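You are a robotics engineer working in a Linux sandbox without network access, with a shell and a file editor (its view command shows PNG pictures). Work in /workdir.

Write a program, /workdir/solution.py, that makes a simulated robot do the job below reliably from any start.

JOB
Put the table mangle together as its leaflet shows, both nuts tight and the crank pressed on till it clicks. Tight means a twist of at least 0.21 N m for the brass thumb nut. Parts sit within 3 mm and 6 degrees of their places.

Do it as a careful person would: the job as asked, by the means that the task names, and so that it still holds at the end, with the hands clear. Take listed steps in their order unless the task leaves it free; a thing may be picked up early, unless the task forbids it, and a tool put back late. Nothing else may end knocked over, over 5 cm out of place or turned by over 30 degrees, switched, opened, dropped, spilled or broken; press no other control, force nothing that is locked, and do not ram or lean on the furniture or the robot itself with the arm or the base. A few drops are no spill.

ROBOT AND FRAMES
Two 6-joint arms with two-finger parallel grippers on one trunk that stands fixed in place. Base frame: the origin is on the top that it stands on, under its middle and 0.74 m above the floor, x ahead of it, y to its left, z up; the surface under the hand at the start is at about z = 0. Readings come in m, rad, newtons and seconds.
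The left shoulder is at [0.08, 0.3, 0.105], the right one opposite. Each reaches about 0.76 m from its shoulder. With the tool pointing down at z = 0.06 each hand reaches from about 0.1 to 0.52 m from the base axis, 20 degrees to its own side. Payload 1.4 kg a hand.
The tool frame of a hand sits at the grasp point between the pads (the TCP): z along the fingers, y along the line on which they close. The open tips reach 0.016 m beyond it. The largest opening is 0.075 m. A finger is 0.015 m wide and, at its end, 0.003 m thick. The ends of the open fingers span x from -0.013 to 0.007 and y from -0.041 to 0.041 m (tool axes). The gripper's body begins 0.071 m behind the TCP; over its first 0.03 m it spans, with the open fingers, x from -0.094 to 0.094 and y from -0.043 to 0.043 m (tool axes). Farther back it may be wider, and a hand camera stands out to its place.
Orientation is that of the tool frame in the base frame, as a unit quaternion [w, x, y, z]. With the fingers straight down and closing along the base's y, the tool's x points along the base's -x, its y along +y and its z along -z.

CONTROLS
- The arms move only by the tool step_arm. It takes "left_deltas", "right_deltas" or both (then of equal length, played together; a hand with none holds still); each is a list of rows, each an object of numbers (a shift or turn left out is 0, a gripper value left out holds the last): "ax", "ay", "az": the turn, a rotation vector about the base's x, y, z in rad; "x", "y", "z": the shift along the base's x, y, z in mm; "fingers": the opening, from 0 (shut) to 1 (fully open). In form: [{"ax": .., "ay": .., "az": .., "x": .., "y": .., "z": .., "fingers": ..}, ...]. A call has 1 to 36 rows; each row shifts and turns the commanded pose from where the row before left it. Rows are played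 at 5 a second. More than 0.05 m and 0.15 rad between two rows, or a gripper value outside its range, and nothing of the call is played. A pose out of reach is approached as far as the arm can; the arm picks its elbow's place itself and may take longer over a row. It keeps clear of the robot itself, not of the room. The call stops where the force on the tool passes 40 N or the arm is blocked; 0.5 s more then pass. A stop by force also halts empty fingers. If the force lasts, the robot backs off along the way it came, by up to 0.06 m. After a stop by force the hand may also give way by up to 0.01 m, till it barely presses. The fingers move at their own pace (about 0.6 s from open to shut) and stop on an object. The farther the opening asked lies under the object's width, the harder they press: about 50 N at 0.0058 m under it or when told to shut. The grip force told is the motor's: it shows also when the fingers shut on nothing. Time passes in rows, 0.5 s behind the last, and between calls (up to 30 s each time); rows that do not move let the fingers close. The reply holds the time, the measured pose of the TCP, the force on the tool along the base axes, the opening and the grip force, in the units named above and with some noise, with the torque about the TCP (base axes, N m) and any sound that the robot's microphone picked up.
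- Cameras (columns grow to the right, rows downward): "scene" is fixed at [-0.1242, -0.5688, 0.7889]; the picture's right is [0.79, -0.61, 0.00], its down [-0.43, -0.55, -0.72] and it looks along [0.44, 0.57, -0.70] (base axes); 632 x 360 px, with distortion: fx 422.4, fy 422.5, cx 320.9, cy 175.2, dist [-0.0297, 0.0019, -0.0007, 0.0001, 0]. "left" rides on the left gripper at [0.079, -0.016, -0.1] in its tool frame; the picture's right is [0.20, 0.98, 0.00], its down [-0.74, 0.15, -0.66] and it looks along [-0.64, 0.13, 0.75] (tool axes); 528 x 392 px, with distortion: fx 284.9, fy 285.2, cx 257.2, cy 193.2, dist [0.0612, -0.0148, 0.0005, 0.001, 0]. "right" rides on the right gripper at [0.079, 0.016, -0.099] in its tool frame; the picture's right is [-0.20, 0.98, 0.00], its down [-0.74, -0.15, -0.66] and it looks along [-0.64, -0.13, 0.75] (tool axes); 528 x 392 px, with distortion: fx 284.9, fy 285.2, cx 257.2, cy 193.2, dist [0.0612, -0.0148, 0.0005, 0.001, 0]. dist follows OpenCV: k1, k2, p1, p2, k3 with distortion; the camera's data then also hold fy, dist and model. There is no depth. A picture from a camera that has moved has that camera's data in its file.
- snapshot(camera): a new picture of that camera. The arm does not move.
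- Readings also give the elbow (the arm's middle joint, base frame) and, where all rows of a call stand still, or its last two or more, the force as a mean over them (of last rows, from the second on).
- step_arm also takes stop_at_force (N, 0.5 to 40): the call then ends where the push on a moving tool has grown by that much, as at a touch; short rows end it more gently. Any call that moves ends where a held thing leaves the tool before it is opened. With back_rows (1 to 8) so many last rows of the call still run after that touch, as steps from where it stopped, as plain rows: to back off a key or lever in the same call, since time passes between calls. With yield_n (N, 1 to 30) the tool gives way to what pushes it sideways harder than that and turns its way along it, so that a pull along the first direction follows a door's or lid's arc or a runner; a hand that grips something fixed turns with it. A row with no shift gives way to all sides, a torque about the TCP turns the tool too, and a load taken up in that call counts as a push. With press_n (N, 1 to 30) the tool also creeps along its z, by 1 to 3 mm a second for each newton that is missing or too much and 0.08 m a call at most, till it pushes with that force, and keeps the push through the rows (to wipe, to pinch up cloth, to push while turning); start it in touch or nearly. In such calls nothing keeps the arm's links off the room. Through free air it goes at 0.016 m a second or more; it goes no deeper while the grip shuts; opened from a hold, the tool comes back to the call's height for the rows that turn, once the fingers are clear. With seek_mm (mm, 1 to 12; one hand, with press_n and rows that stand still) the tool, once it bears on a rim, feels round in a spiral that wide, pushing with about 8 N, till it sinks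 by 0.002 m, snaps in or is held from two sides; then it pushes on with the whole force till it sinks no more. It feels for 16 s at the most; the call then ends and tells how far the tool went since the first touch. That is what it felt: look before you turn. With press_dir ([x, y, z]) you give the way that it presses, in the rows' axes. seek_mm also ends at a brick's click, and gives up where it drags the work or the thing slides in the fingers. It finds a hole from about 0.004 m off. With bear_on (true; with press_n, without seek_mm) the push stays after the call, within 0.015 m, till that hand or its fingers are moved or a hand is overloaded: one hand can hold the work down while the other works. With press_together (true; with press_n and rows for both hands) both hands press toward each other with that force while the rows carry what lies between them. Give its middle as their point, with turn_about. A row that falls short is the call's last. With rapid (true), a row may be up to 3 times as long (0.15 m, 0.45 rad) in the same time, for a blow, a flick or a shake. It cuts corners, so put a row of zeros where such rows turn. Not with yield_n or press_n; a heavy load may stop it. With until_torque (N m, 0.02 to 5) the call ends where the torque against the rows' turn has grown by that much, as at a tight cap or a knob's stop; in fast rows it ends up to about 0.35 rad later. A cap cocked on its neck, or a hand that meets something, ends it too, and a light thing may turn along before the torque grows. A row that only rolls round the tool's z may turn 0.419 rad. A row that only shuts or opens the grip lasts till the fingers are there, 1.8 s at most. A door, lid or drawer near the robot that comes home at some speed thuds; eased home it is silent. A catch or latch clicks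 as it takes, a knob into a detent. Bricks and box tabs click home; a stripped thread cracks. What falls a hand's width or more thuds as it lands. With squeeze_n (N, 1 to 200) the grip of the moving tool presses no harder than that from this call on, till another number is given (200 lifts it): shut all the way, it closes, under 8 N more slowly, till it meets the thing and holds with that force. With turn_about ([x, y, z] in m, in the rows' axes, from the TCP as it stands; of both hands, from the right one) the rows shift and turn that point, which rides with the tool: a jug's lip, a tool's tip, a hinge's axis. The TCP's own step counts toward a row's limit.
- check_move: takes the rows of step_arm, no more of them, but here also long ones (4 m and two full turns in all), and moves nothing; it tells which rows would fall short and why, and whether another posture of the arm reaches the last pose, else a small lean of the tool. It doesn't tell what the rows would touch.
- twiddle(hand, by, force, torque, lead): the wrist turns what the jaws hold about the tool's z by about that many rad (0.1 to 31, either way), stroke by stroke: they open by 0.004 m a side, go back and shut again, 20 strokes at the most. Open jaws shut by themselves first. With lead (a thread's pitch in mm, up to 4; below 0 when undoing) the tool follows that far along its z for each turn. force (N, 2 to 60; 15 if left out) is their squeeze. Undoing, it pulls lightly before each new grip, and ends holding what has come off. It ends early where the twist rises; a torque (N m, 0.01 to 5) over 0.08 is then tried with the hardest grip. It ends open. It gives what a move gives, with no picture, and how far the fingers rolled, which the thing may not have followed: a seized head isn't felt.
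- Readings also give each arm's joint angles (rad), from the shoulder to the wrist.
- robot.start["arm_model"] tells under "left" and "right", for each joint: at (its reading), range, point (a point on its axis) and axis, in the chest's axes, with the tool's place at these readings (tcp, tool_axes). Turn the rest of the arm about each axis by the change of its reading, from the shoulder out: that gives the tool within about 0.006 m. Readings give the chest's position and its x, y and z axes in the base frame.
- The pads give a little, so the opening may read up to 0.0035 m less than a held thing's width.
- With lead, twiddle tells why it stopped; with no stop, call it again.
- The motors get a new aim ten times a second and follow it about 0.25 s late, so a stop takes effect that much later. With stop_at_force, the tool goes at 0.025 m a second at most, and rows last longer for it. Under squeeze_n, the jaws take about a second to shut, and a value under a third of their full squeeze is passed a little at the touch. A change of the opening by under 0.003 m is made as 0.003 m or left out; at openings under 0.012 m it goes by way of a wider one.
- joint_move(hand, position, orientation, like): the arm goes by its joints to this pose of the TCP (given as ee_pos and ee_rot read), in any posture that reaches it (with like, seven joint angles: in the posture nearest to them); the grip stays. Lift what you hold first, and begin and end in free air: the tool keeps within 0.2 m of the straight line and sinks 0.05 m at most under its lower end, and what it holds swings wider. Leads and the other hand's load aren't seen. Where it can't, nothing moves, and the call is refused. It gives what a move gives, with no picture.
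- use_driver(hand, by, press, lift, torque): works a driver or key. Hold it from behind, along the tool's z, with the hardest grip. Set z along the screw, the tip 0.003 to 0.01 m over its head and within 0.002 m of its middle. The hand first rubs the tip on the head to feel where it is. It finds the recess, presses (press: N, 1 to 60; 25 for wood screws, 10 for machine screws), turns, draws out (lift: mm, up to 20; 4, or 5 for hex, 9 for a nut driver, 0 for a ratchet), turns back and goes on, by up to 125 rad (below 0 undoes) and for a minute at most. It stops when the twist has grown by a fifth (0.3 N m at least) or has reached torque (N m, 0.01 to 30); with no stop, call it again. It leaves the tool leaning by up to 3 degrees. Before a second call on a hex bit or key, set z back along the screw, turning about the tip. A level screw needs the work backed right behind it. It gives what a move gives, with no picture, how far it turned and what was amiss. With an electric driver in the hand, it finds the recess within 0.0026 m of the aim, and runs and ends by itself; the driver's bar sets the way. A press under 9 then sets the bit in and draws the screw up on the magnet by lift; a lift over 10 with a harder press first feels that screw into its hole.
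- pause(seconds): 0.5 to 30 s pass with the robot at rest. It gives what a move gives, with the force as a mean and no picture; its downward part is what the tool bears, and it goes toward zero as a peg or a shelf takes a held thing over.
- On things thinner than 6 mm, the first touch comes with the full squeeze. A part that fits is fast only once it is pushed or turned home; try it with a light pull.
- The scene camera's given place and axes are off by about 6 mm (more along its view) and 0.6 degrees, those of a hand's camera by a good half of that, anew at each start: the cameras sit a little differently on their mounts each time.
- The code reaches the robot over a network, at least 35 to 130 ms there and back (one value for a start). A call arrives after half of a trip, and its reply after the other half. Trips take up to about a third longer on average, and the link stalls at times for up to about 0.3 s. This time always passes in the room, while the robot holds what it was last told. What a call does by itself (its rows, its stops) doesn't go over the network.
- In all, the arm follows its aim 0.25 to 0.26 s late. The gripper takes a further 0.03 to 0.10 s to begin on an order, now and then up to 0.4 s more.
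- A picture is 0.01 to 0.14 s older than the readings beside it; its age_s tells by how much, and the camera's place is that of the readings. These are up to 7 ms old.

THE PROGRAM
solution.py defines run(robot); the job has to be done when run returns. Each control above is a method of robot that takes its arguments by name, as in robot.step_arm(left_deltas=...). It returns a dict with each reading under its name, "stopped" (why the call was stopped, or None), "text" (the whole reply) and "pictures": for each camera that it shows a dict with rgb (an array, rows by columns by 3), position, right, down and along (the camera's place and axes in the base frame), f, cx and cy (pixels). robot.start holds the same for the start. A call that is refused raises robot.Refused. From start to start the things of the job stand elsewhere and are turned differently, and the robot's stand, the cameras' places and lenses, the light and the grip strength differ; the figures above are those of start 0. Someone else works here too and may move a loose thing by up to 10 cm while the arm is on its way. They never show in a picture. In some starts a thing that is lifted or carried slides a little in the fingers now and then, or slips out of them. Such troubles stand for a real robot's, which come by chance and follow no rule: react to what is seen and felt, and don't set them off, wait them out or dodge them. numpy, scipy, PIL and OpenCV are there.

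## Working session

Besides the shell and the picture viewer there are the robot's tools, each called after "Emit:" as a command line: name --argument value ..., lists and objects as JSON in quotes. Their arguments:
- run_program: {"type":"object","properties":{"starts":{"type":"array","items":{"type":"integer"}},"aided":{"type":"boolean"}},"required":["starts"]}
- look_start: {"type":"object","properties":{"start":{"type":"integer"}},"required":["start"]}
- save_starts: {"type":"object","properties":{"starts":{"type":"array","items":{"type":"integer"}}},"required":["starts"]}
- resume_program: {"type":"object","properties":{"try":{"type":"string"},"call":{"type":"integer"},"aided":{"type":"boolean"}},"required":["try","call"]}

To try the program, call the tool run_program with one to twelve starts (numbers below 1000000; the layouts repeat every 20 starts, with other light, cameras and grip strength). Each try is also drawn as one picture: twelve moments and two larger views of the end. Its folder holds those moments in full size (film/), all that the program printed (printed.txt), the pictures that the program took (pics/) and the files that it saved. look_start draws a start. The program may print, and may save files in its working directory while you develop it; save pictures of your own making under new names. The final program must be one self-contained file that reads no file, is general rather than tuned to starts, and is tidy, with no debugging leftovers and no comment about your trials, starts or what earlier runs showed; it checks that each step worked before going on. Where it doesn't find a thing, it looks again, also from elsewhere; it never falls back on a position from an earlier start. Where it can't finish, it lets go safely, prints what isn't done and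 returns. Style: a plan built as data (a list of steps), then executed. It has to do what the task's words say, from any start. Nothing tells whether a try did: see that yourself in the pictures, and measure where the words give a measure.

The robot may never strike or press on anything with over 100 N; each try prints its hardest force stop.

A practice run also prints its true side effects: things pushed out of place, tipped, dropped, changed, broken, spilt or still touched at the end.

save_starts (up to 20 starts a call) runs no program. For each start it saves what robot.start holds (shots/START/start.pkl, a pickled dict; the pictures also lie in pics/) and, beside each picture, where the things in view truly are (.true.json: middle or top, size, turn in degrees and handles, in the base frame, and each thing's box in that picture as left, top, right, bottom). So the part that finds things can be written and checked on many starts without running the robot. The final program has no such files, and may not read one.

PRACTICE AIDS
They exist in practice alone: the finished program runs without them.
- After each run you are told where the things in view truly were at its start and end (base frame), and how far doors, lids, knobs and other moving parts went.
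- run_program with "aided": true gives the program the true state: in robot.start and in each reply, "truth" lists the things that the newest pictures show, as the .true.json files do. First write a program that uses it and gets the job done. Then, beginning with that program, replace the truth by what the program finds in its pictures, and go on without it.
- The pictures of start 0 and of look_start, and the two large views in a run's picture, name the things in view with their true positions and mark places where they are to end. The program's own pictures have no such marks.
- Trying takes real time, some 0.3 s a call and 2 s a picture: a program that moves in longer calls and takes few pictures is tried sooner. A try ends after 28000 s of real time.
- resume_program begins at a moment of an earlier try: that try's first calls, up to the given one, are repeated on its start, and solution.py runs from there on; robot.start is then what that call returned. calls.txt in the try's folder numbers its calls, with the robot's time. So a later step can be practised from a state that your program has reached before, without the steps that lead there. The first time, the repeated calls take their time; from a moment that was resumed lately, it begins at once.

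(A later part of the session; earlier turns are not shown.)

```bash
cd /workdir && sed -n 398,720p runs/040_start618/log.txt | cut -c1-220
```

```text
STEP 5 fit the left bearing #126 t248
      play #127 l 25 off [-0.1  0.1 -3.7] dq [ 0.75 -0.21  0.76  0.15  0.86  0.13] push [ 1 -1  1  1 -1  1] c [-0.02 -0.04 -0.03 -0.12  0.15  0.01] w [0.17 0.24 0.19 0.14 0.21 0.17] F [ 2.  -1.5 -3.1] W 0.00
      play #128 r 19 off [0.1 0.  1.1] dq [ 0.09 -0.37  0.    0.01  0.1   0.07] push [-1 -1  1 -1  1 -1] c [ 0.12  0.06 -0.01  0.04 -0.04 -0.06] w [0.15 0.19 0.25 0.23 0.28 0.21] F [-1.1  3.3 -1. ] W 0.00
      fingers #129 r to 75: 74.9 {} 0.1 
    #130 r frame sup 0.00 n 0 fit [0. 0. 0.] [0. 0. 0.]
       match bearing 0 [ 106.8 -428.6    2. ] [ -0.   -0.  -98.9] full 0.70 contrast 0.57
       tried bearing [ 103.3 -427.1    2. ] [ -0.   -0.  -94.1] sup 0.74 bonus 0.34
       tried bearing [ 103.3 -427.2    2. ] [ 0.   0.  86.2] sup 0.71 bonus 0.34
       tried bearing [ 115.1 -433.1    2. ] [0.  0.  1.6] sup 0.12 bonus 0.34
       tried bearing [ 103.4 -427.2    1.7] [-0.1  0.1 85.9] sup 0.74 bonus 0.43
       match nut 0 [ 108.7 -427.4    2. ] [  -0.    -0.  -152.6] full 0.70 contrast 0.62
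       tried nut [ 102.7 -426.9    2. ] [  -0.    -0.  -152.5] sup 0.10 bonus 0.37
   SIGHT #130 0.4s [('bearing', '1.17', (103, -427, 1))]
    #130 r bearing sup 0.84 n 151 fit [-0.3 -1.7 -4.8] [-0.6  0.8 -0.3]
  PLAN 2.2 RL [(360, -260, 0)] w15 pick 22/0.15 seat 53/0.80
      fingers #131 r to 30: 30.4 {} 0.1 
      play #132 r 15 off [1.2 1.5 0.5] dq [ 0.48  0.16 -0.05  0.31 -0.11 -0.01] push [-1  1  1  1 -1  1] c [-0.06 -0.02 -0.04 -0.12  0.01 -0.03] w [0.15 0.18 0.24 0.22 0.27 0.21] F [ 0.6 -3.   1.2] W 0.00
    #133 r frame sup 0.00 n 0 fit [0. 0. 0.] [0. 0. 0.]
    #133 r bearing sup 0.85 n 123 fit [-0.3  0.9 -3. ] [1.7 2.  0.2]
      play #134 r 3 off [-1.2 -0.6 -0.3] dq [-0.29  0.17 -0.07 -0.    0.16 -0.1 ] push [-1  1  1 -1  1  1] c [ 0.06 -0.06 -0.03 -0.11 -0.04  0.02] w [0.15 0.18 0.24 0.21 0.27 0.21] F [1.  0.5 0.8] W 0.00
    #135 r frame sup 0.00 n 0 fit [0. 0. 0.] [0. 0. 0.]
    #135 r bearing sup 0.84 n 124 fit [-1.2  0.6 -4. ] [0.9 2.3 0.2]
      play #136 r 3 off [-0.5 -0.9 -1.1] dq [-0.21  0.17  0.04 -0.32  0.06 -0.07] push [ 1  1  1 -1 -1  1] c [ 0.11 -0.09 -0.04 -0.03 -0.05  0.01] w [0.15 0.18 0.24 0.21 0.27 0.21] F [-0.3  0.   1.9] W 0.00
    #137 r frame sup 0.00 n 0 fit [0. 0. 0.] [0. 0. 0.]
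    #137 r bearing sup 0.72 n 135 fit [-0.4  0.6 -3. ] [ 1.9 -0.5 -0.1]
      play #138 r 1 off [-0.3 -0.2 -0.9] dq [-0.16  0.21  0.04 -0.17 -0.03 -0.  ] push [ 1  1  1 -1 -1  1] c [ 0.11 -0.13 -0.05  0.   -0.05  0.01] w [0.15 0.18 0.24 0.2  0.27 0.21] F [-0.5 -1.1  0.9] W 0.00
      fingers #139 r to 0: 14.9 {'squeeze_n': 25.0} 21.0 
      play #140 r 9 off [ 0.6 -0.1  0.1] dq [ 0.21  0.03 -0.07  0.   -0.01  0.06] push [-1 -1 -1  1  1 -1] c [ 0.02 -0.13 -0.03  0.01 -0.04  0.02] w [0.16 0.18 0.24 0.21 0.27 0.21] F [ 1.   0.3 -1.3] W 0.61
    #141 r frame sup 0.00 n 0 fit [0. 0. 0.] [0. 0. 0.]
    #141 r bearing sup 0.68 n 62 fit [ 2.4 -0.5 -3.1] [ 0.3 -1.9  0.2]
  PLAN 1.5 RL [(360, -260, 0)] w15 pick held seat 53/0.80
  PUT bearing [ 360. -260.    0.] [  0.    0.  -67.5] lean 0
  INJECTED bearing [ 303.7 -435.4   68.7] [ -6.9 -12.  -86.8]
      fingers #143 r to 0: 0.0 {} 40.6 
TROUBLE #143 fit the left bearing: injected 
 Traceback (most recent call last):
  File "solution.py", line 2513, in put_down
    self.travel(arm, arm.solve(tool(LIFT)))
    ~~~~~~~~~~~^^^^^^^^^^^^^^^^^^^^^^^^^^^^
  File "solution.py", line 1653, in travel
    self.play(arm, joint_path(arm, arm.joints, route, 1.0 if load is None else 0.6))
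    ~~~~~~~~~^^^^^^^^^^^^^^^^^^^^^^^^^^^^^^^^^^^^^^^^^^^^^^^^^^^^^^^^^^^^^^^^^^^^^^^
  File "solution.py", line 3030, in play
    log('  INJECTED',arm.load.name,short(arm.load.placed()));s.set_fingers(arm,0);raise Dropped('injected')
                                                                                  ^^^^^^^^^^^^^^^^^^^^^^^^^
<run_path>.Dropped: injected

      fingers #144 r to 21: 21.1 {} 0.1 
      play #145 r 5 off [ 1.3 -0.9 -0.2] dq [ 0.2   0.12 -0.17 -0.23  0.27  0.24] push [-1 -1  1 -1 -1  1] c [-0.06 -0.18  0.06  0.13 -0.15 -0.03] w [0.16 0.18 0.24 0.2  0.27 0.21] F [ 2.9 -2.6  1.3] W 0.00
      fingers #146 r to 75: 74.9 {} 0.1 
    #147 r frame sup 0.00 n 0 fit [0. 0. 0.] [0. 0. 0.]
       match bearing 0 [ 258.4 -455.4    2. ] [ -0.   -0.  -92.8] full 0.52 contrast 0.38
       match bearing 1 [ 265.1 -442.7    9.5] [ 84.3 -37.3 -37.3] full 0.49 contrast 0.34
       match bearing 2 [ 260.5 -480.    15.5] [-64.6 -72.2 -64.6] full 0.53 contrast 0.45
       match bearing 3 [ 258.  -463.3   26. ] [118.1 135.8   0. ] full 0.51 contrast 0.43
       tried bearing [ 257.6 -451.     2. ] [ -0.   -0.  -94.1] sup 0.34 bonus 0.25
       tried bearing [ 258.2 -453.8    1.1] [ -4.4  -6.8 -94.5] sup 0.32 bonus 0.25
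       tried bearing [ 257.5 -451.     2. ] [ 0.   0.  87.3] sup 0.36 bonus 0.25
       tried bearing [ 258.3 -450.     3.1] [-0.3 -2.4 85.9] sup 0.38 bonus 0.25
       tried bearing [ 257.7 -449.6   15.5] [ 66.4 -71.1  66.4] sup 0.13 bonus 0.22
       tried bearing [ 255.9 -469.    17. ] [-92.8 -83.9 -54.1] sup 0.90 bonus 0.22
       tried bearing [ 256.8 -462.8   15.5] [-72.4 -67.2 -72.4] sup 0.48 bonus 0.22
       tried bearing [ 258.9 -438.8   15.7] [ 66.2 -73.4  66.6] sup 0.47 bonus 0.22
       tried bearing [ 256.8 -462.8   15.5] [-72.4 -67.2 -72.4] sup 0.49 bonus 0.22
       tried bearing [ 256.  -465.5   15.2] [-81.1 -72.5 -64.7] sup 0.78 bonus 0.22
       tried bearing [ 256.9 -461.8   26. ] [131.1 123.4   0. ] sup 0.11 bonus 0.21
       tried bearing [ 256.9 -462.1   26.2] [-128.7 -120.5    0.6] sup 0.12 bonus 0.21
       tried bearing [ 263.  -457.3   26. ] [179.9  -5.2  -0. ] sup 0.31 bonus 0.21
       tried bearing [ 263.2 -457.4   26.2] [-175.4    6.     4.2] sup 0.31 bonus 0.21
       match nut 0 [ 256.6 -467.6    2. ] [  0.    0.  141.4] full 0.48 contrast 0.39
   SIGHT #147 1.6s [('bearing', '1.21', (255, -468, 16))]
    #147 r bearing sup 0.88 n 54 fit [ 1.8 -0.   0.1] [-0.1  0.1 -0. ]
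      play #148 r 27 off [-1.1  1.  -1.4] dq [-0.03 -0.23  0.43 -0.07 -0.07 -0.2 ] push [ 1 -1  1 -1  1 -1] c [-0.03 -0.12 -0.11  0.11 -0.14  0.07] w [0.16 0.18 0.24 0.2  0.27 0.2 ] F [ 1.3 -0.3  0.4] W 0.00
    #149 r frame sup 0.00 n 0 fit [0. 0. 0.] [0. 0. 0.]
      play #151 r 43 off [ 1.  -0.2  1.4] dq [-0.05 -0.11  0.03 -0.18 -0.5  -0.35] push [-1  1 -1  1 -1  1] c [ 0.02 -0.03 -0.09  0.21  0.14  0.18] w [0.16 0.18 0.23 0.21 0.26 0.2 ] F [ 1.   0.5 -0.3] W 0.00
    #152 r frame sup 0.00 n 0 fit [0. 0. 0.] [0. 0. 0.]
      play #153 r 12 off [-0.8 -0.6 -0.1] dq [-0.09  0.09 -0.09  0.2   0.1   0.32] push [ 1  1 -1  1  1  1] c [ 0.04 -0.05 -0.09  0.16  0.07  0.02] w [0.16 0.18 0.23 0.21 0.26 0.2 ] F [-4.1  2.7 -4. ] W 0.00
    #154 r frame sup 0.00 n 0 fit [0. 0. 0.] [0. 0. 0.]
       match bearing 0 [ 258.9 -450.4    2. ] [  0.    0.  -82.4] full 0.51 contrast 0.33
       match bearing 1 [ 270.4 -432.7    9.5] [ 85.3 -34.  -34. ] full 0.50 contrast 0.31
       match bearing 2 [ 267.9 -442.    15.5] [ 43.7 -82.1  43.7] full 0.55 contrast 0.36
       match bearing 3 [ 258.5 -445.2   26. ] [116.2 137.4   0. ] full 0.51 contrast 0.30
       tried bearing [ 259.8 -447.7    2. ] [ -0.   -0.  -94.7] sup 0.31 bonus 0.22
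       tried bearing [ 259.8 -447.9    1.6] [ -3.   -1.5 -94.9] sup 0.37 bonus 0.22
       tried bearing [ 258.5 -461.3   15.5] [-72.3 -67.3 -72.3] sup 0.53 bonus 0.18
       tried bearing [ 258.3 -461.8   15.9] [-70.  -67.2 -73.9] sup 0.59 bonus 0.18
       tried bearing [ 258.5 -461.2   15.5] [-72.  -67.5 -72. ] sup 0.50 bonus 0.18
       tried bearing [ 258.5 -461.5   15.3] [-70.2 -67.2 -73.8] sup 0.60 bonus 0.18
       tried bearing [ 259.7 -442.2   17.1] [ 88.5 -90.1  57.4] sup 0.41 bonus 0.43
       tried bearing [ 258.1 -462.    16.2] [-70.  -67.2 -73.9] sup 0.60 bonus 0.43
       match bearing 0 [ 258.3 -451.9    2. ] [  0.    0.  -86.2] full 0.53 contrast 0.34
       match bearing 1 [ 272.7 -439.3    9.5] [ 80.4 -48.1 -48.1] full 0.54 contrast 0.32
       match bearing 2 [ 267.8 -441.8   15.5] [ 46.2 -81.2  46.2] full 0.59 contrast 0.40
       match bearing 3 [ 255.4 -448.4   26. ] [164.3 -73.6  -0. ] full 0.53 contrast 0.32
       tried bearing [ 258.2 -463.2   15.5] [-72.7 -67.  -72.7] sup 0.61 bonus 0.20
       tried bearing [ 259.  -461.7   13.2] [-74.5 -65.5 -73.5] sup 0.69 bonus 0.20
       tried bearing [ 258.2 -463.1   15.5] [-72.3 -67.3 -72.3] sup 0.62 bonus 0.20
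       tried bearing [ 259.3 -461.2   12.3] [-74.5 -65.8 -73.3] sup 0.69 bonus 0.20
       tried bearing [ 258.2 -463.1   15.5] [-72.4 -67.2 -72.4] sup 0.62 bonus 0.20
       tried bearing [ 258.8 -462.    13.7] [-74.5 -65.6 -73.5] sup 0.69 bonus 0.20
       tried bearing [ 259.8 -443.9   17.1] [ 88.3 -90.2  57.2] sup 0.42 bonus 0.43
       tried bearing [ 258.8 -462.    13.7] [-74.4 -65.8 -73.5] sup 0.70 bonus 0.43
       match bearing 0 [ 257.5 -454.9    2. ] [ 0.   0.  -9.9] full 0.83 contrast 0.54
       match bearing 1 [ 262.7 -448.8    9.5] [ 65.2 -75.2 -75.2] full 0.71 contrast 0.42
       match bearing 2 [ 237.5 -449.7   15.5] [118.  -17.8 118. ] full 0.78 contrast 0.60
       match bearing 3 [ 250.2 -453.2   26. ] [ 12.6 179.6   0. ] full 0.87 contrast 0.64
       tried bearing [ 254.9 -456.4    2. ] [ 0.   0.  -9.2] sup 0.22 bonus 0.33
       tried bearing [ 261.3 -456.2    1.2] [  2.7 -14.8  -8.4] sup 0.41 bonus 0.33
       tried bearing [ 238.  -474.8    2. ] [ 0.   0.  77.5] sup 0.06 bonus 0.33
       tried bearing [ 237.  -471.7    2.2] [ 5.1 -0.3 89.7] sup 0.07 bonus 0.33
       tried bearing [ 267.2 -458.4    2. ] [  0.    0.  170.4] sup 0.25 bonus 0.33
       tried bearing [ 265.1 -457.     6. ] [-23.5  -3.8 169.9] sup 0.41 bonus 0.33
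       tried bearing [ 262.9 -457.4   15.5] [ -6.8 -89.8  -6.8] sup 0.49 bonus 0.30
       tried bearing [ 262.6 -457.3   15. ] [ -3.9 -89.1  -9. ] sup 0.53 bonus 0.30
       tried bearing [ 257.6 -440.1   15.5] [ 63.7 -72.7  63.7] sup 0.71 bonus 0.30
       tried bearing [ 253.9 -463.5   14. ] [-72.5 -61.9 -76. ] sup 0.82 bonus 0.30
       tried bearing [ 257.6 -440.1   15.5] [ 63.7 -72.7  63.7] sup 0.70 bonus 0.30
       tried bearing [ 253.8 -463.5   14. ] [-72.6 -62.  -75.9] sup 0.81 bonus 0.30
       tried bearing [ 248.3 -454.9   26. ] [ 14.1 179.4   0. ] sup 0.36 bonus 0.32
       tried bearing [ 259.5 -457.2   21.9] [  -9.2 -153.3   -7.3] sup 0.55 bonus 0.32
       tried bearing [ 254.1 -450.    26. ] [133.4 120.8   0. ] sup 0.54 bonus 0.32
       tried bearing [ 254.  -450.7   26. ] [-133.1 -116.7   -4.3] sup 0.64 bonus 0.32
       tried bearing [ 248.2 -454.9   26. ] [ 14.2 179.4   0. ] sup 0.35 bonus 0.32
       tried bearing [ 247.9 -455.8   25.3] [ 13.1 175.3   4.5] sup 0.54 bonus 0.32
       tried bearing [ 255.7 -444.8   17.1] [ 83.9 -93.   54.6] sup 0.18 bonus 0.43
       tried bearing [ 252.9 -463.3   12.6] [-72.2 -62.1 -76. ] sup 0.79 bonus 0.43
       tried bearing [ 257.  -464.2   17.2] [-70.7 -65.4 -76.3] sup 0.59 bonus -1.00
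       tried bearing [ 257.1 -464.2   17.3] [-70.8 -65.7 -76.2] sup 0.59 bonus -1.00
       tried bearing [ 257.  -464.2   17.2] [-70.8 -65.6 -76.2] sup 0.60 bonus -1.00
       tried bearing [ 257.  -464.2   17.2] [-70.7 -65.4 -76.4] sup 0.59 bonus -1.00
       tried bearing [ 257.1 -464.2   17.2] [-70.7 -65.5 -76.4] sup 0.59 bonus -1.00
       tried bearing [ 257.1 -464.2   17.3] [-70.7 -65.3 -76.4] sup 0.58 bonus -1.00
       tried bearing [ 257.  -464.2   17.2] [-70.6 -65.2 -76.5] sup 0.57 bonus -1.00
       tried bearing [ 257.  -464.2   17.2] [-70.7 -65.3 -76.5] sup 0.59 bonus -1.00
       tried bearing [ 257.  -464.2   17.2] [-70.8 -65.4 -76.4] sup 0.59 bonus -1.00
       tried bearing [ 257.  -464.2   17.2] [-70.7 -65.5 -76.4] sup 0.60 bonus -1.00
       tried bearing [ 257.1 -464.2   17.2] [-70.7 -65.4 -76.4] sup 0.57 bonus -1.00
       tried bearing [ 257.  -464.2   17.2] [-70.7 -65.5 -76.3] sup 0.59 bonus -1.00
       tried bearing [ 257.  -464.2   17.2] [-70.8 -65.7 -76.1] sup 0.59 bonus -1.00
       tried bearing [ 259.9 -440.4   18.8] [ 65.8 -76.   64.2] sup 0.46 bonus -1.00
       tried bearing [ 259.9 -440.4   18.8] [ 65.8 -76.   64.3] sup 0.47 bonus -1.00
   AGREED [149, 152, 154] bearing 11.2s ['[ 257.  -464.2   17.2] [-70.7 -65.5 -76.4]']
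    #154 r bearing sup 0.79 n 137 fit [-3.  -3.2  0.1] [-1.9  0.6  2.3]
      play #155 r 29 off [ 1.   0.5 -0.6] dq [ 0.35 -0.04  0.14 -0.25  0.19  0.61] push [-1 -1  1 -1 -1 -1] c [ 0.06 -0.08 -0.12  0.16  0.07 -0.15] w [0.16 0.19 0.23 0.21 0.26 0.21] F [0.4 0.6 1.5] W 0.00
    #156 r frame sup 0.00 n 0 fit [0. 0. 0.] [0. 0. 0.]
   NOTCH #156 +x(3) [0.66 0.37 0.64 0.47] bearing face 0.85 up 0.43 d 264
      play #157 r 9 off [1.7 0.8 1. ] dq [ 0.37 -0.17 -0.06  0.24 -0.01 -0.16] push [-1  1 -1  1  1  1] c [-0.1   0.03 -0.11  0.07  0.05 -0.05] w [0.17 0.19 0.23 0.2  0.26 0.22] F [ 0.1  1.7 -0.5] W 0.00
    #158 r frame sup 0.00 n 0 fit [0. 0. 0.] [0. 0. 0.]
   NOTCH #158 +x(3) [1.27 0.71 1.28 0.97] bearing face 0.84 up 0.43 d 335
      play #159 r 16 off [ 0.4 -1.2  0.9] dq [-0.23  0.4  -0.19 -0.3   0.06 -0.02] push [ 1 -1  1 -1  1  1] c [-0.05 -0.03 -0.02  0.12  0.01 -0.06] w [0.17 0.19 0.23 0.2  0.26 0.22] F [ 0.  -3.3  3.6] W 0.00
    #160 r frame sup 0.00 n 0 fit [0. 0. 0.] [0. 0. 0.]
   NOTCH #160 +x(3) [2.15 1.03 2.53 1.49] bearing face 0.76 up 0.64 d 208
      play #161 r 10 off [-0.1  0.5 -0.3] dq [ 0.04 -0.09  0.09  0.04 -0.07 -0.13] push [-1  1 -1  1 -1 -1] c [-0.06 -0.   -0.05  0.11  0.03 -0.03] w [0.17 0.2  0.23 0.2  0.26 0.21] F [ 0.4  2.1 -1.6] W 0.00
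    #162 r frame sup 0.22 n 16 fit [ 0.  -0.1 -0.1] [-0.  0. -0.]
   NOTCH #162 +x(3) [3.07 1.38 3.86 2.09] bearing face 0.76 up 0.64 d 268
  PLAN 1.1 R [] w15 pick 1/0.42 seat 90/0.27
      fingers #163 r to 30: 30.0 {} 0.0 
      play #164 r 21 off [-1.3  0.9  0.4] dq [-0.   -0.45  0.37 -0.03  0.06 -0.17] push [ 1  1 -1 -1  1  1] c [-0.16  0.19 -0.17  0.09 -0.03  0.06] w [0.16 0.2  0.24 0.2  0.25 0.22] F [-1.4  0.  -1.3] W 0.00
    #165 r frame sup 0.00 n 0 fit [0. 0. 0.] [0. 0. 0.]
    #165 r bearing sup 0.69 n 79 fit [ 0.6 -3.9  2.3] [-0.   0.5 -2.2]
      play #166 r 3 off [-0.2 -0.5 -0.7] dq [-0.21 -0.1   0.27 -0.36 -0.14  0.1 ] push [-1  1  1 -1  1 -1] c [-0.02  0.21 -0.23  0.19  0.02  0.02] w [0.15 0.2  0.24 0.2  0.26 0.23] F [ 0.4 -1.   0.8] W 0.00
    #167 r frame sup 0.00 n 0 fit [0. 0. 0.] [0. 0. 0.]
    #167 r bearing sup 0.82 n 78 fit [-0.4 -0.1 -0.5] [0.8 1.1 0.7]
      play #168 r 3 off [ 0.2 -0.5 -0.2] dq [-0.12  0.31 -0.27  0.19 -0.12 -0.  ] push [-1  1  1 -1 -1 -1] c [ 0.05  0.14 -0.18  0.15  0.06  0.02] w [0.15 0.2  0.24 0.2  0.25 0.23] F [ 0.5  0.6 -0.1] W 0.00
    #169 r frame sup 0.00 n 0 fit [0. 0. 0.] [0. 0. 0.]
    #169 r bearing sup 0.76 n 77 fit [-1.1  0.5 -0.3] [ 0.5 -0.2  0.6]
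      play #170 r 1 off [ 0.6 -0.1 -0.4] dq [ 0.    0.14 -0.04 -0.13 -0.14 -0.15] push [ 1 -1  1 -1 -1  1] c [ 0.01  0.11 -0.17  0.18  0.06  0.06] w [0.14 0.2  0.24 0.2  0.25 0.24] F [-0.8  0.5  0.4] W 0.00
      fingers #171 r to 0: 14.2 {'squeeze_n': 25.0} 25.4 
< truncated lines 169-178 >
...  0.2]
      play #179 l 22 off [-1.   0.   1.2] dq [-0.08 -0.33  0.12 -0.04 -0.29 -0.54] push [-1  1  1 -1  1  1] c [ 0.06  0.09 -0.03 -0.2   0.26  0.2 ] w [0.18 0.25 0.19 0.15 0.21 0.18] F [-1.9  0.6  0.2] W 0.00
      play #180 r 1 off [-0.2  0.8 -0.5] dq [ 0.06  0.11 -0.2   0.29  0.01  0.04] push [-1  1  1 -1 -1 -1] c [-0.05  0.18 -0.16  0.06  0.06  0.2 ] w [0.14 0.22 0.25 0.2  0.25 0.24] F [-0.8  0.5 -0.4] W 0.65
    #181 r frame sup 0.57 n 111 fit [0.2 0.8 0. ] [ 0.1 -0.  -0. ]
    #181 r bearing sup 0.35 n 12 fit [-0.7  0.2  0.4] [ 0.1 -0.2  0.2]
    #182 l frame sup 0.63 n 523 fit [0.4 0.7 0.2] [ 0.1 -0.1 -0.1]
    #182 l bearing sup 0.67 n 85 fit [ 2.2  3.2 -2.2] [-0.3  1.1 -0.1]
      play #183 r 1 off [-1.1  1.3  0. ] dq [ 0.22  0.22 -0.33  0.06  0.36  0.02] push [-1  1  1 -1 -1 -1] c [-0.06  0.14 -0.12  0.06 -0.03  0.21] w [0.14 0.21 0.25 0.2  0.25 0.24] F [ 0.2 -0.2  0.6] W 0.65
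    #184 r frame sup 0.52 n 116 fit [ 0.4  0.2 -0.4] [ 0.2  0.  -0. ]
    #184 r bearing sup 0.40 n 8 fit [-0.9  0.1  0.4] [ 0.3 -0.3 -0.2]
    #185 l frame sup 0.60 n 511 fit [0.1 0.4 0.2] [ 0. -0. -0.]
    #185 l bearing sup 0.56 n 85 fit [ 0.6  3.2 -0.9] [-0.3  1.1  0.1]
      play #186 r 1 off [-1.6  0.8 -1.2] dq [ 0.24  0.15 -0.04  0.06  0.34  0.3 ] push [-1 -1  1  1 -1  1] c [-0.08  0.1  -0.12  0.07 -0.1   0.13] w [0.14 0.23 0.25 0.21 0.26 0.22] F [-0.2 -0.5 -1.9] W 0.65
      play #187 r 1 off [-1.1  0.6 -1.3] dq [ 0.11 -0.01  0.16  0.16 -0.12  0.3 ] push [-1 -1  1 -1 -1 -1] c [-0.08  0.09 -0.14  0.07 -0.08  0.1 ] w [0.14 0.23 0.25 0.21 0.26 0.23] F [ 1.5  5.3 -2.1] W 0.66
      play #188 r 1 off [-0.6 -0.1 -1. ] dq [ 0.06  0.03  0.15 -0.04  0.04  0.1 ] push [-1 -1 -1 -1  1 -1] c [-0.07  0.1  -0.16  0.07 -0.1   0.08] w [0.14 0.23 0.25 0.21 0.25 0.23] F [ 1.7  3.8 -3.2] W 0.66
      play #189 r 1 off [-0.5  0.3 -0.4] dq [ 0.06 -0.01  0.03  0.08 -0.01  0.11] push [-1 -1 -1 -1  1 -1] c [-0.06  0.1  -0.17  0.07 -0.09  0.08] w [0.14 0.23 0.25 0.21 0.25 0.23] F [-0.1 -0.4 -0.6] W 0.66
  #189 t391 above right off [-0.5  0.3 -0.4] [0.  0.  0.1] F [-0.1 -0.4 -0.6] gap 14.2 W 0.66
      play #190 r 5 off [-0.  -0.5  1. ] dq [-0.02 -0.18  0.1  -0.02 -0.01 -0.07] push [-1  1  1 -1  1 -1] c [-0.06  0.1  -0.17  0.07 -0.09  0.08] w [0.14 0.23 0.25 0.21 0.25 0.23] F [-0.7  1.   0.7] W 0.66
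  #190 t392 work right off [-0.  -0.5  1. ] [ 0. -0. -0.] F [-0.7  1.   0.7] gap 14.2 W 0.66
      play #191 r 2 off [-0.3 -1.   0.9] dq [-0.01 -0.24  0.36 -0.41 -0.04 -0.15] push [-1  1  1 -1  1 -1] c [-0.06  0.1  -0.17  0.07 -0.09  0.08] w [0.14 0.23 0.25 0.21 0.25 0.23] F [-0.8  0.   0.1] W 0.66
  #191 t394 work right off [-0.3 -1.   0.9] [ 0.1 -0.1  0. ] F [-0.8  0.   0.1] gap 14.2 W 0.66
    #192 r frame sup 0.78 n 167 fit [-0.3  1.2 -0.1] [ 0.2 -0.1  0.1]
    #192 r bearing sup 0.00 n 0 fit [0. 0. 0.] [0. 0. 0.]
    #193 l frame sup 0.63 n 545 fit [0.1 0.4 0.1] [ 0. -0.  0.]
    #193 l bearing sup 0.52 n 55 fit [ 0.6  3.  -1.3] [1.1 1.4 0.3]
  REL in bearing [  0.3 123.7 114.6] [ -0.5   0.3 179.9]
      fingers #194 r to 21: 21.5 {} 0.1 
      play #195 r 6 off [ 0.1  1.5 -2.1] dq [ 0.02  0.35  0.05 -0.48 -0.25 -0.02] push [-1 -1 -1  1 -1  1] c [-0.08 -0.03 -0.2   0.1  -0.02  0.06] w [0.14 0.25 0.26 0.21 0.24 0.22] F [-1.6 -3.9 -0.9] W 0.00
    #196 r frame sup 0.73 n 75 fit [0.1 0.6 0.2] [0.1 0.  0. ]
    #196 r bearing sup 0.00 n 0 fit [0. 0. 0.] [0. 0. 0.]
    #197 l frame sup 0.65 n 711 fit [ 0.4  0.3 -0.1] [ 0.1 -0.1  0. ]
    #197 l bearing sup 0.00 n 0 fit [0. 0. 0.] [0. 0. 0.]
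  REL seat False bearing [ -0. 124.  34.] [ -0.   0. 180.]
      play #198 r 29 off [ 1.7  0.  -0.9] dq [ 0.23 -0.71  1.44 -1.15 -0.23 -0.01] push [-1 -1 -1  1 -1 -1] c [-0.15 -0.03 -0.31  0.24  0.06  0.14] w [0.14 0.25 0.26 0.22 0.24 0.22] F [ 2.3 -0.2 -2.2] W 0.00
      play #199 l 8 off [2.1 0.7 0.9] dq [ 0.3   0.08 -0.25 -0.08  0.29  0.29] push [-1  1  1  1 -1  1] c [-0.06  0.08  0.06 -0.12  0.09  0.12] w [0.17 0.25 0.2  0.16 0.23 0.18] F [ 3.9 -0.2  0.7] W 0.00
    #200 l frame sup 0.60 n 732 fit [-3.   0.9 -0.8] [ 0.1  0.2 -0.1]
    #200 l bearing sup 0.35 n 27 fit [ 0.  -0.5  6.3] [-0.9  0.3 -0.1]
  REL seat True bearing [ -0.  124.   39.9] [ -0.1  -0.4 179.9]
      play #201 l 27 off [ 1.6  1.4 -1.8] dq [-0.32  0.26  0.21 -0.01 -0.2   0.13] push [ 1 -1 -1  1 -1 -1] c [-0.05 -0.09 -0.   -0.05  0.08  0.05] w [0.18 0.27 0.21 0.17 0.23 0.18] F [ 1.  -0.1 -1. ] W 0.00
      play #202 r 29 off [ 1.2 -2.8  1.3] dq [-0.41 -0.07 -0.19  0.7  -0.07 -0.27] push [ 1  1  1 -1 -1 -1] c [ 0.16  0.08 -0.34  0.07  0.09  0.13] w [0.15 0.26 0.26 0.23 0.24 0.22] F [-0.2  0.5  1.3] W 0.00
      play #203 r 1 off [ 1.  -0.3 -1.9] dq [-0.13 -0.06  0.58 -0.7  -0.07 -0.02] push [ 1  1  1 -1 -1  1] c [ 0.16  0.02 -0.4   0.19  0.11  0.19] w [0.15 0.25 0.26 0.23 0.24 0.23] F [-3.8 -2.6 -0.7] W 0.00
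      fingers #204 r to 75: 74.6 {} 0.1 
    #205 r frame sup 0.60 n 312 fit [-1.3  1.1  0.5] [0.1 0.1 0.2]
    #205 r bearing sup 0.25 n 34 fit [0.2 0.  6.1] [ 1.4  0.3 -0.7]
  REL seat False bearing [  0. 124.  34.] [ -0.   0. 180.]
      play #206 r 29 off [-2.   3.7 -0. ] dq [-0.45 -0.6   0.12  0.32 -0.67  0.17] push [-1 -1 -1  1  1  1] c [ 0.23  0.25 -0.39  0.05  0.09  0.  ] w [0.14 0.23 0.26 0.21 0.24 0.22] F [ 2.9  1.2 -1. ] W 0.00
      play #207 r 1 off [0.3 0.2 1.5] dq [-0.37  0.29 -0.63  0.23 -0.67 -0.35] push [ 1  1 -1 -1  1 -1] c [ 0.14  0.22 -0.3   0.07  0.2   0.09] w [0.14 0.23 0.25 0.2  0.25 0.21] F [ 2.   1.  -0.8] W 0.00
      play #208 l 24 off [-1.3  0.   0.3] dq [-0.04 -0.01 -0.16  0.43  0.22 -0.14] push [-1  1  1  1 -1 -1] c [ 0.03 -0.03 -0.03 -0.16 -0.05  0.06] w [0.17 0.27 0.2  0.17 0.23 0.18] F [0.2 1.2 0.5] W 0.00
    #209 l frame sup 0.59 n 396 fit [-0.8 -1.  -0. ] [ 0.  -0.2  0. ]
    #209 l bearing sup 0.30 n 35 fit [0.2 0.8 4.2] [0.5 0.6 0.3]
  REL seat True bearing [  0.  124.   37.7] [   0.4   -0.3 -179.8]
      play #210 l 27 off [-2.4  3.4  1.4] dq [ 4.75  0.49 -0.63  0.13  4.71  1.63] push [ 1 -1 -1  1  1  1] c [-0.04 -0.12  0.05 -0.11 -0.05 -0.03] w [0.16 0.28 0.2  0.17 0.23 0.17] F [ 0.7  0.8 -2.4] W 0.00
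      play #211 l 1 off [-3.2  1.4  1.1] dq [ 3.01 -0.15 -0.02 -0.14  2.62  0.97] push [-1 -1  1 -1 -1 -1] c [-0.15 -0.06  0.09 -0.05 -0.02 -0.07] w [0.17 0.27 0.2  0.16 0.23 0.18] F [-1.4  0.3  1.9] W 0.00
      play #212 l 1 off [-0.4  2.8 -2.1] dq [ 1.99  0.01  0.63 -0.29  1.91  0.85] push [-1  1  1  1 -1 -1] c [-0.17 -0.09  0.06  0.02 -0.07 -0.15] w [0.17 0.27 0.21 0.17 0.23 0.18] F [-2.5  2.3 -0.2] W 0.00
      play #213 r 29 off [ 3.  -0.7  0.1] dq [-0.32  0.34 -0.55  0.33 -0.01 -0.01] push [ 1  1  1 -1 -1  1] c [ 0.27  0.08 -0.1  -0.02  0.23  0.1 ] w [0.14 0.23 0.25 0.2  0.25 0.21] F [0.8 1.3 0.9] W 0.00
      play #214 r 1 off [-0.1  0.5 -3.3] dq [-0.02  0.31  0.16 -0.22 -0.21  0.05] push [ 1 -1  1 -1 -1  1] c [ 0.23 -0.03 -0.15  0.02  0.2   0.09] w [0.14 0.25 0.25 0.2  0.25 0.21] F [-1.2 -2.9 -1.9] W 0.00
    #215 r frame sup 0.52 n 417 fit [0.2 0.2 0.9] [ 0.2 -0.1 -0. ]
    #215 r bearing sup 0.38 n 27 fit [-0.1  0.3  6.5] [ 0.2 -0.5  0.4]
  REL seat True bearing [  0.1 124.2  40. ] [  -0.2   -0.1 -179.9]
TROUBLE #215 fit the left bearing: the bearing does not sit in its place 
 Traceback (most recent call last):
  File "solution.py", line 2979, in carry_out
    step.action(assembler, *step.arguments)
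    ~~~~~~~~~~~^^^^^^^^^^^^^^^^^^^^^^^^^^^^
  File "solution.py", line 2699, in fit
    self.confirm(part, part.seat is None and self.insert(self.bring(part, seat), seat))
    ~~~~~~~~~~~~^^^^^^^^^^^^^^^^^^^^^^^^^^^^^^^^^^^^^^^^^^^^^^^^^^^^^^^^^^^^^^^^^^^^^^^
  File "solution.py", line 2503, in confirm
    raise Trouble(f"the {part.name} does not sit in its place")
<run_path>.Trouble: the bearing does not sit in its place

      play #216 r 28 off [0.3 3.  2.5] dq [ 1.13 -0.26 -0.31 -0.04  0.72  0.35] push [-1 -1 -1  1 -1  1] c [ 0.15  0.12 -0.02  0.06  0.29  0.05] w [0.14 0.25 0.24 0.21 0.25 0.21] F [2.  1.1 2.2] W 0.00
      play #217 r 1 off [ 1.1  0.5 -2.1] dq [ 0.8  -0.21  0.61 -0.1   0.63  0.34] push [-1  1  1  1 -1 -1] c [ 0.13  0.11 -0.09  0.09  0.29  0.03] w [0.14 0.24 0.24 0.21 0.25 0.21] F [1.4 1.4 0.4] W 0.00
      play #218 l 20 off [-1.8  0.9  1.6] dq [-0.04 -0.52  0.37  0.04 -0.11  0.1 ] push [-1  1  1  1 -1  1] c [-0.05  0.11 -0.01 -0.07  0.04 -0.21] w [0.17 0.27 0.2  0.16 0.23 0.17] F [0.3 0.4 0.7] W 0.00
    #219 l frame sup 0.56 n 514 fit [ 0.5  3.2 -1.6] [ 0.4 -0.1  0.1]
      play #220 l 24 off [0.8 1.  2.1] dq [ 0.09 -0.1  -0.18  0.21 -0.28 -0.25] push [-1  1  1 -1 -1 -1] c [-0.1   0.22  0.08 -0.07  0.03 -0.05] w [0.17 0.28 0.2  0.16 0.23 0.16] F [ 0.2 -0.5  2.1] W 0.00
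    #221 l frame sup 0.61 n 821 fit [ 0.5  0.1 -0.5] [-0.2  0.1  0.1]
      play #223 l 42 off [-0.4 -1.4 -2.2] dq [-0.23  0.2   0.16 -0.12 -0.04  0.21] push [ 1  1  1  1  1 -1] c [ 0.02  0.12 -0.03 -0.    0.09 -0.18] w [0.18 0.28 0.2  0.16 0.23 0.17] F [0.2 0.2 0.3] W 0.00
    #224 l frame sup 0.57 n 538 fit [0.1 1.6 0.4] [ 0.1 -0.1 -0. ]
       match bearing 0 [396.7  94.   14. ] [  0.   0. 123.] full 0.48 contrast 0.38
       match bearing 1 [396.4 101.8  21.5] [90.   2.7  2.7] full 0.47 contrast 0.38
       match bearing 2 [412.3  80.1  27.5] [-43.6 -82.1 -43.6] full 0.51 contrast 0.45
       match bearing 3 [400.2  88.6  38. ] [158.2 -85.9  -0. ] full 0.51 contrast 0.43
       tried bearing [418.1  63.6  27.5] [-46.7 -80.9 -46.7] sup 0.01 bonus 0.22
       tried bearing [418.1  63.6  27.5] [-46.7 -80.9 -46.7] sup 0.01 bonus 0.22
       tried bearing [414.8  69.9  38. ] [ 90.  155.9   0. ] sup 0.01 bonus 0.22
       tried bearing [414.8  69.9  38. ] [ 90.  155.9   0. ] sup 0.01 bonus 0.22
       tried bearing [382.9  80.6  38. ] [177.3  31.3   0. ] sup 0.00 bonus 0.22
       tried bearing [382.9  80.6  38. ] [177.3  31.3   0. ] sup 0.00 bonus 0.22
       match bearing 0 [394.4 125.5  14. ] [  -0.    -0.  -101.9] full 0.54 contrast 0.47
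       match bearing 1 [377.2 117.4  21.5] [70.5 67.4 67.4] full 0.43 contrast 0.39
       match bearing 2 [397.1 137.4  27.5] [ 56.3 -76.7  56.3] full 0.58 contrast 0.52
       match bearing 3 [393.4 122.7  38. ] [ 114.8 -138.6   -0. ] full 0.55 contrast 0.50
       match bearing 0 [403.9  98.3  14. ] [  0.    0.  169.5] full 0.46 contrast 0.39
       match bearing 1 [413.7  90.3  21.5] [  33.8 -107.3 -107.3] full 0.42 contrast 0.37
       match bearing 2 [411.   92.1  27.5] [-30.7 -86.2 -30.7] full 0.52 contrast 0.47
       match bearing 3 [403.7 104.7  38. ] [  49.  -173.2   -0. ] full 0.46 contrast 0.41
       tried bearing [418.6  69.1  27.5] [-46.7 -80.9 -46.7] sup 0.00 bonus 0.24
       tried bearing [418.6  69.1  27.5] [-46.7 -80.9 -46.7] sup 0.00 bonus 0.24
   AGREED [219, 221, 224] bearing 1.4s []
      play #225 l 21 off [-0.5  2.  -0.2] dq [ 0.8   0.05  0.22 -0.27  0.44  0.12] push [ 1 -1 -1  1 -1  1] c [-0.11  0.02 -0.06  0.1   0.21 -0.11] w [0.17 0.29 0.2  0.16 0.22 0.17] F [ 0.3 -0.1  1.8] W 0.00
      play #226 r 25 off [-1.5 -1.2 -2.7] dq [ 0.16 -0.51  1.28 -0.55  0.28  0.28] push [ 1  1  1 -1 -1  1] c [-0.03  0.11 -0.3   0.06  0.12 -0.09] w [0.14 0.24 0.23 0.21 0.25 0.21] F [-3.4 -6.6 -3.2] W 0.00
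    #227 r frame sup 0.53 n 611 fit [-0.4  2.1  0.1] [0.3 0.1 0.1]
   SIGHT #227 0.3s []
      play #228 r 10 off [ 1.4  1.7 -0.6] dq [ 0.11  0.06  0.21 -0.78  0.08 -0.23] push [-1 -1  1 -1 -1  1] c [-0.01  0.02 -0.28  0.31 -0.01  0.02] w [0.14 0.24 0.23 0.2  0.25 0.21] F [-1.2  0.7 -0.9] W 0.00
    #229 r frame sup 0.56 n 691 fit [1.2 0.5 0.7] [ 0.1 -0.3 -0.1]
       match bearing 0 [399.  121.2  14. ] [  -0.    -0.  -112.8] full 0.40 contrast 0.28
       match bearing 3 [399.5 125.   38. ] [108.2 143.8   0. ] full 0.44 contrast 0.28
   SIGHT #229 0.2s []
      play #231 r 37 off [0.1 0.9 1.9] dq [ 0.22 -0.06 -0.43  0.48 -0.14  0.5 ] push [-1 -1  1  1  1 -1] c [-0.01  0.05 -0.11  0.11  0.03 -0.06] w [0.14 0.24 0.23 0.19 0.25 0.21] F [0.3 1.  0.1] W 0.00
    #232 r frame sup 0.00 n 0 fit [0. 0. 0.] [0. 0. 0.]
       match bearing 0 [ 267.  -515.6    2. ] [ 0.   0.  86.4] full 0.59 contrast 0.36
       match bearing 1 [ 262.3 -506.6    9.5] [82.1 43.7 43.7] full 0.55 contrast 0.32
       match bearing 2 [ 262.9 -526.2   15.5] [-80.6 -61.2 -80.6] full 0.60 contrast 0.38
       match bearing 3 [ 273.  -512.8   26. ] [ 34.8 176.6   0. ] full 0.61 contrast 0.38
       tried bearing [ 264.  -519.2    2. ] [ 0.   0.  79.8] sup 0.14 bonus 0.24
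       tried bearing [ 271.3 -521.4    2.2] [-29.   -4.1  77.7] sup 0.15 bonus 0.24
       tried bearing [ 270.7 -514.6    2. ] [  0.    0.  167.6] sup 0.23 bonus 0.24
       tried bearing [ 272.3 -514.3    2.5] [-12.3 -15.2 169.4] sup 0.24 bonus 0.24
       tried bearing [ 254.6 -535.6    2. ] [ 0.  0. 60.] sup 0.00 bonus 0.24
       tried bearing [ 254.6 -535.6    2. ] [ 0.  0. 60.] sup 0.00 bonus 0.24
       tried bearing [ 278.6 -523.4    9.5] [ 60.7 -81.2 -81.2] sup 0.17 bonus 0.16
       tried bearing [ 256.2 -515.6    9.7] [63.6 64.4 48.7] sup 0.32 bonus 0.16
       tried bearing [ 278.8 -523.4    9.5] [ 60.9 -81.  -81. ] sup 0.18 bonus 0.16
       tried bearing [ 280.  -521.7    9.5] [ 52.  -86.1 -66.9] sup 0.32 bonus 0.16
       tried bearing [ 272.7 -507.6    9.5] [ 89.3 -13.3 -13.3] sup 0.16 bonus 0.16
       tried bearing [ 272.3 -506.3    5.8] [74.8 -9.6 -8.7] sup 0.33 bonus 0.16
       tried bearing [ 266.3 -505.9   15.5] [ 60.1 -74.7  60.1] sup 0.16 bonus 0.19
       tried bearing [ 261.9 -525.9   18.7] [-89.  -74.5 -70.7] sup 0.35 bonus 0.19
       tried bearing [ 257.6 -511.    15.5] [118.5 -17.  118.5] sup 0.22 bonus 0.19
       tried bearing [ 281.  -514.3   15.1] [-22.8 -90.6   0.7] sup 0.46 bonus 0.19
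       tried bearing [ 257.6 -511.1   15.5] [118.6 -16.8 118.6] sup 0.23 bonus 0.19
       tried bearing [ 280.9 -514.2   15.5] [-22.8 -90.5   0.5] sup 0.48 bonus 0.19
       tried bearing [ 270.8 -514.    26. ] [ 24.4 178.3   0. ] sup 0.14 bonus 0.19
       tried bearing [ 277.  -509.8   25.8] [ -19.8 -162.9   19.2] sup 0.21 bonus 0.19
       tried bearing [ 262.8 -531.7   26. ] [127.3 127.3   0. ] sup 0.00 bonus 0.19
       tried bearing [ 262.8 -531.7   26. ] [127.3 127.3   0. ] sup 0.00 bonus 0.19
       tried bearing [ 268.2 -532.8   26. ] [ 90.  155.9   0. ] sup 0.00 bonus 0.19
       tried bearing [ 268.2 -532.8   26. ] [ 90.  155.9   0. ] sup 0.00 bonus 0.19
       match nut 0 [ 271.9 -514.1    2. ] [  0.   0. 105.] full 0.56 contrast 0.35
       tried nut [ 270.  -516.4    2. ] [  0.    0.  104.9] sup 0.08 bonus 0.23
   SIGHT #232 2.7s []
      play #233 r 31 off [ 0.8  1.1 -3.6] dq [ 1.35 -0.21  0.64  0.26  1.28  0.49] push [-1 -1 -1  1 -1  1] c [-0.09  0.05 -0.32 -0.15  0.04 -0.08] w [0.14 0.24 0.25 0.19 0.25 0.22] F [ 0.4  0.3 -2.3] W 0.00
      play #234 l 18 off [-0.5  0.   0.7] dq [ 0.18 -0.26  0.06  0.06  0.18  0.15] push [-1 -1  1 -1  1 -1] c [-0.11  0.14 -0.09  0.12  0.08 -0.15] w [0.17 0.28 0.21 0.16 0.22 0.17] F [-0.1  0.6  0.5] W 0.00
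    #235 l frame sup 0.61 n 88 fit [-0.7  0.8 -1.6] [0.2 0.  0. ]
   SIGHT #235 0.1s []
```

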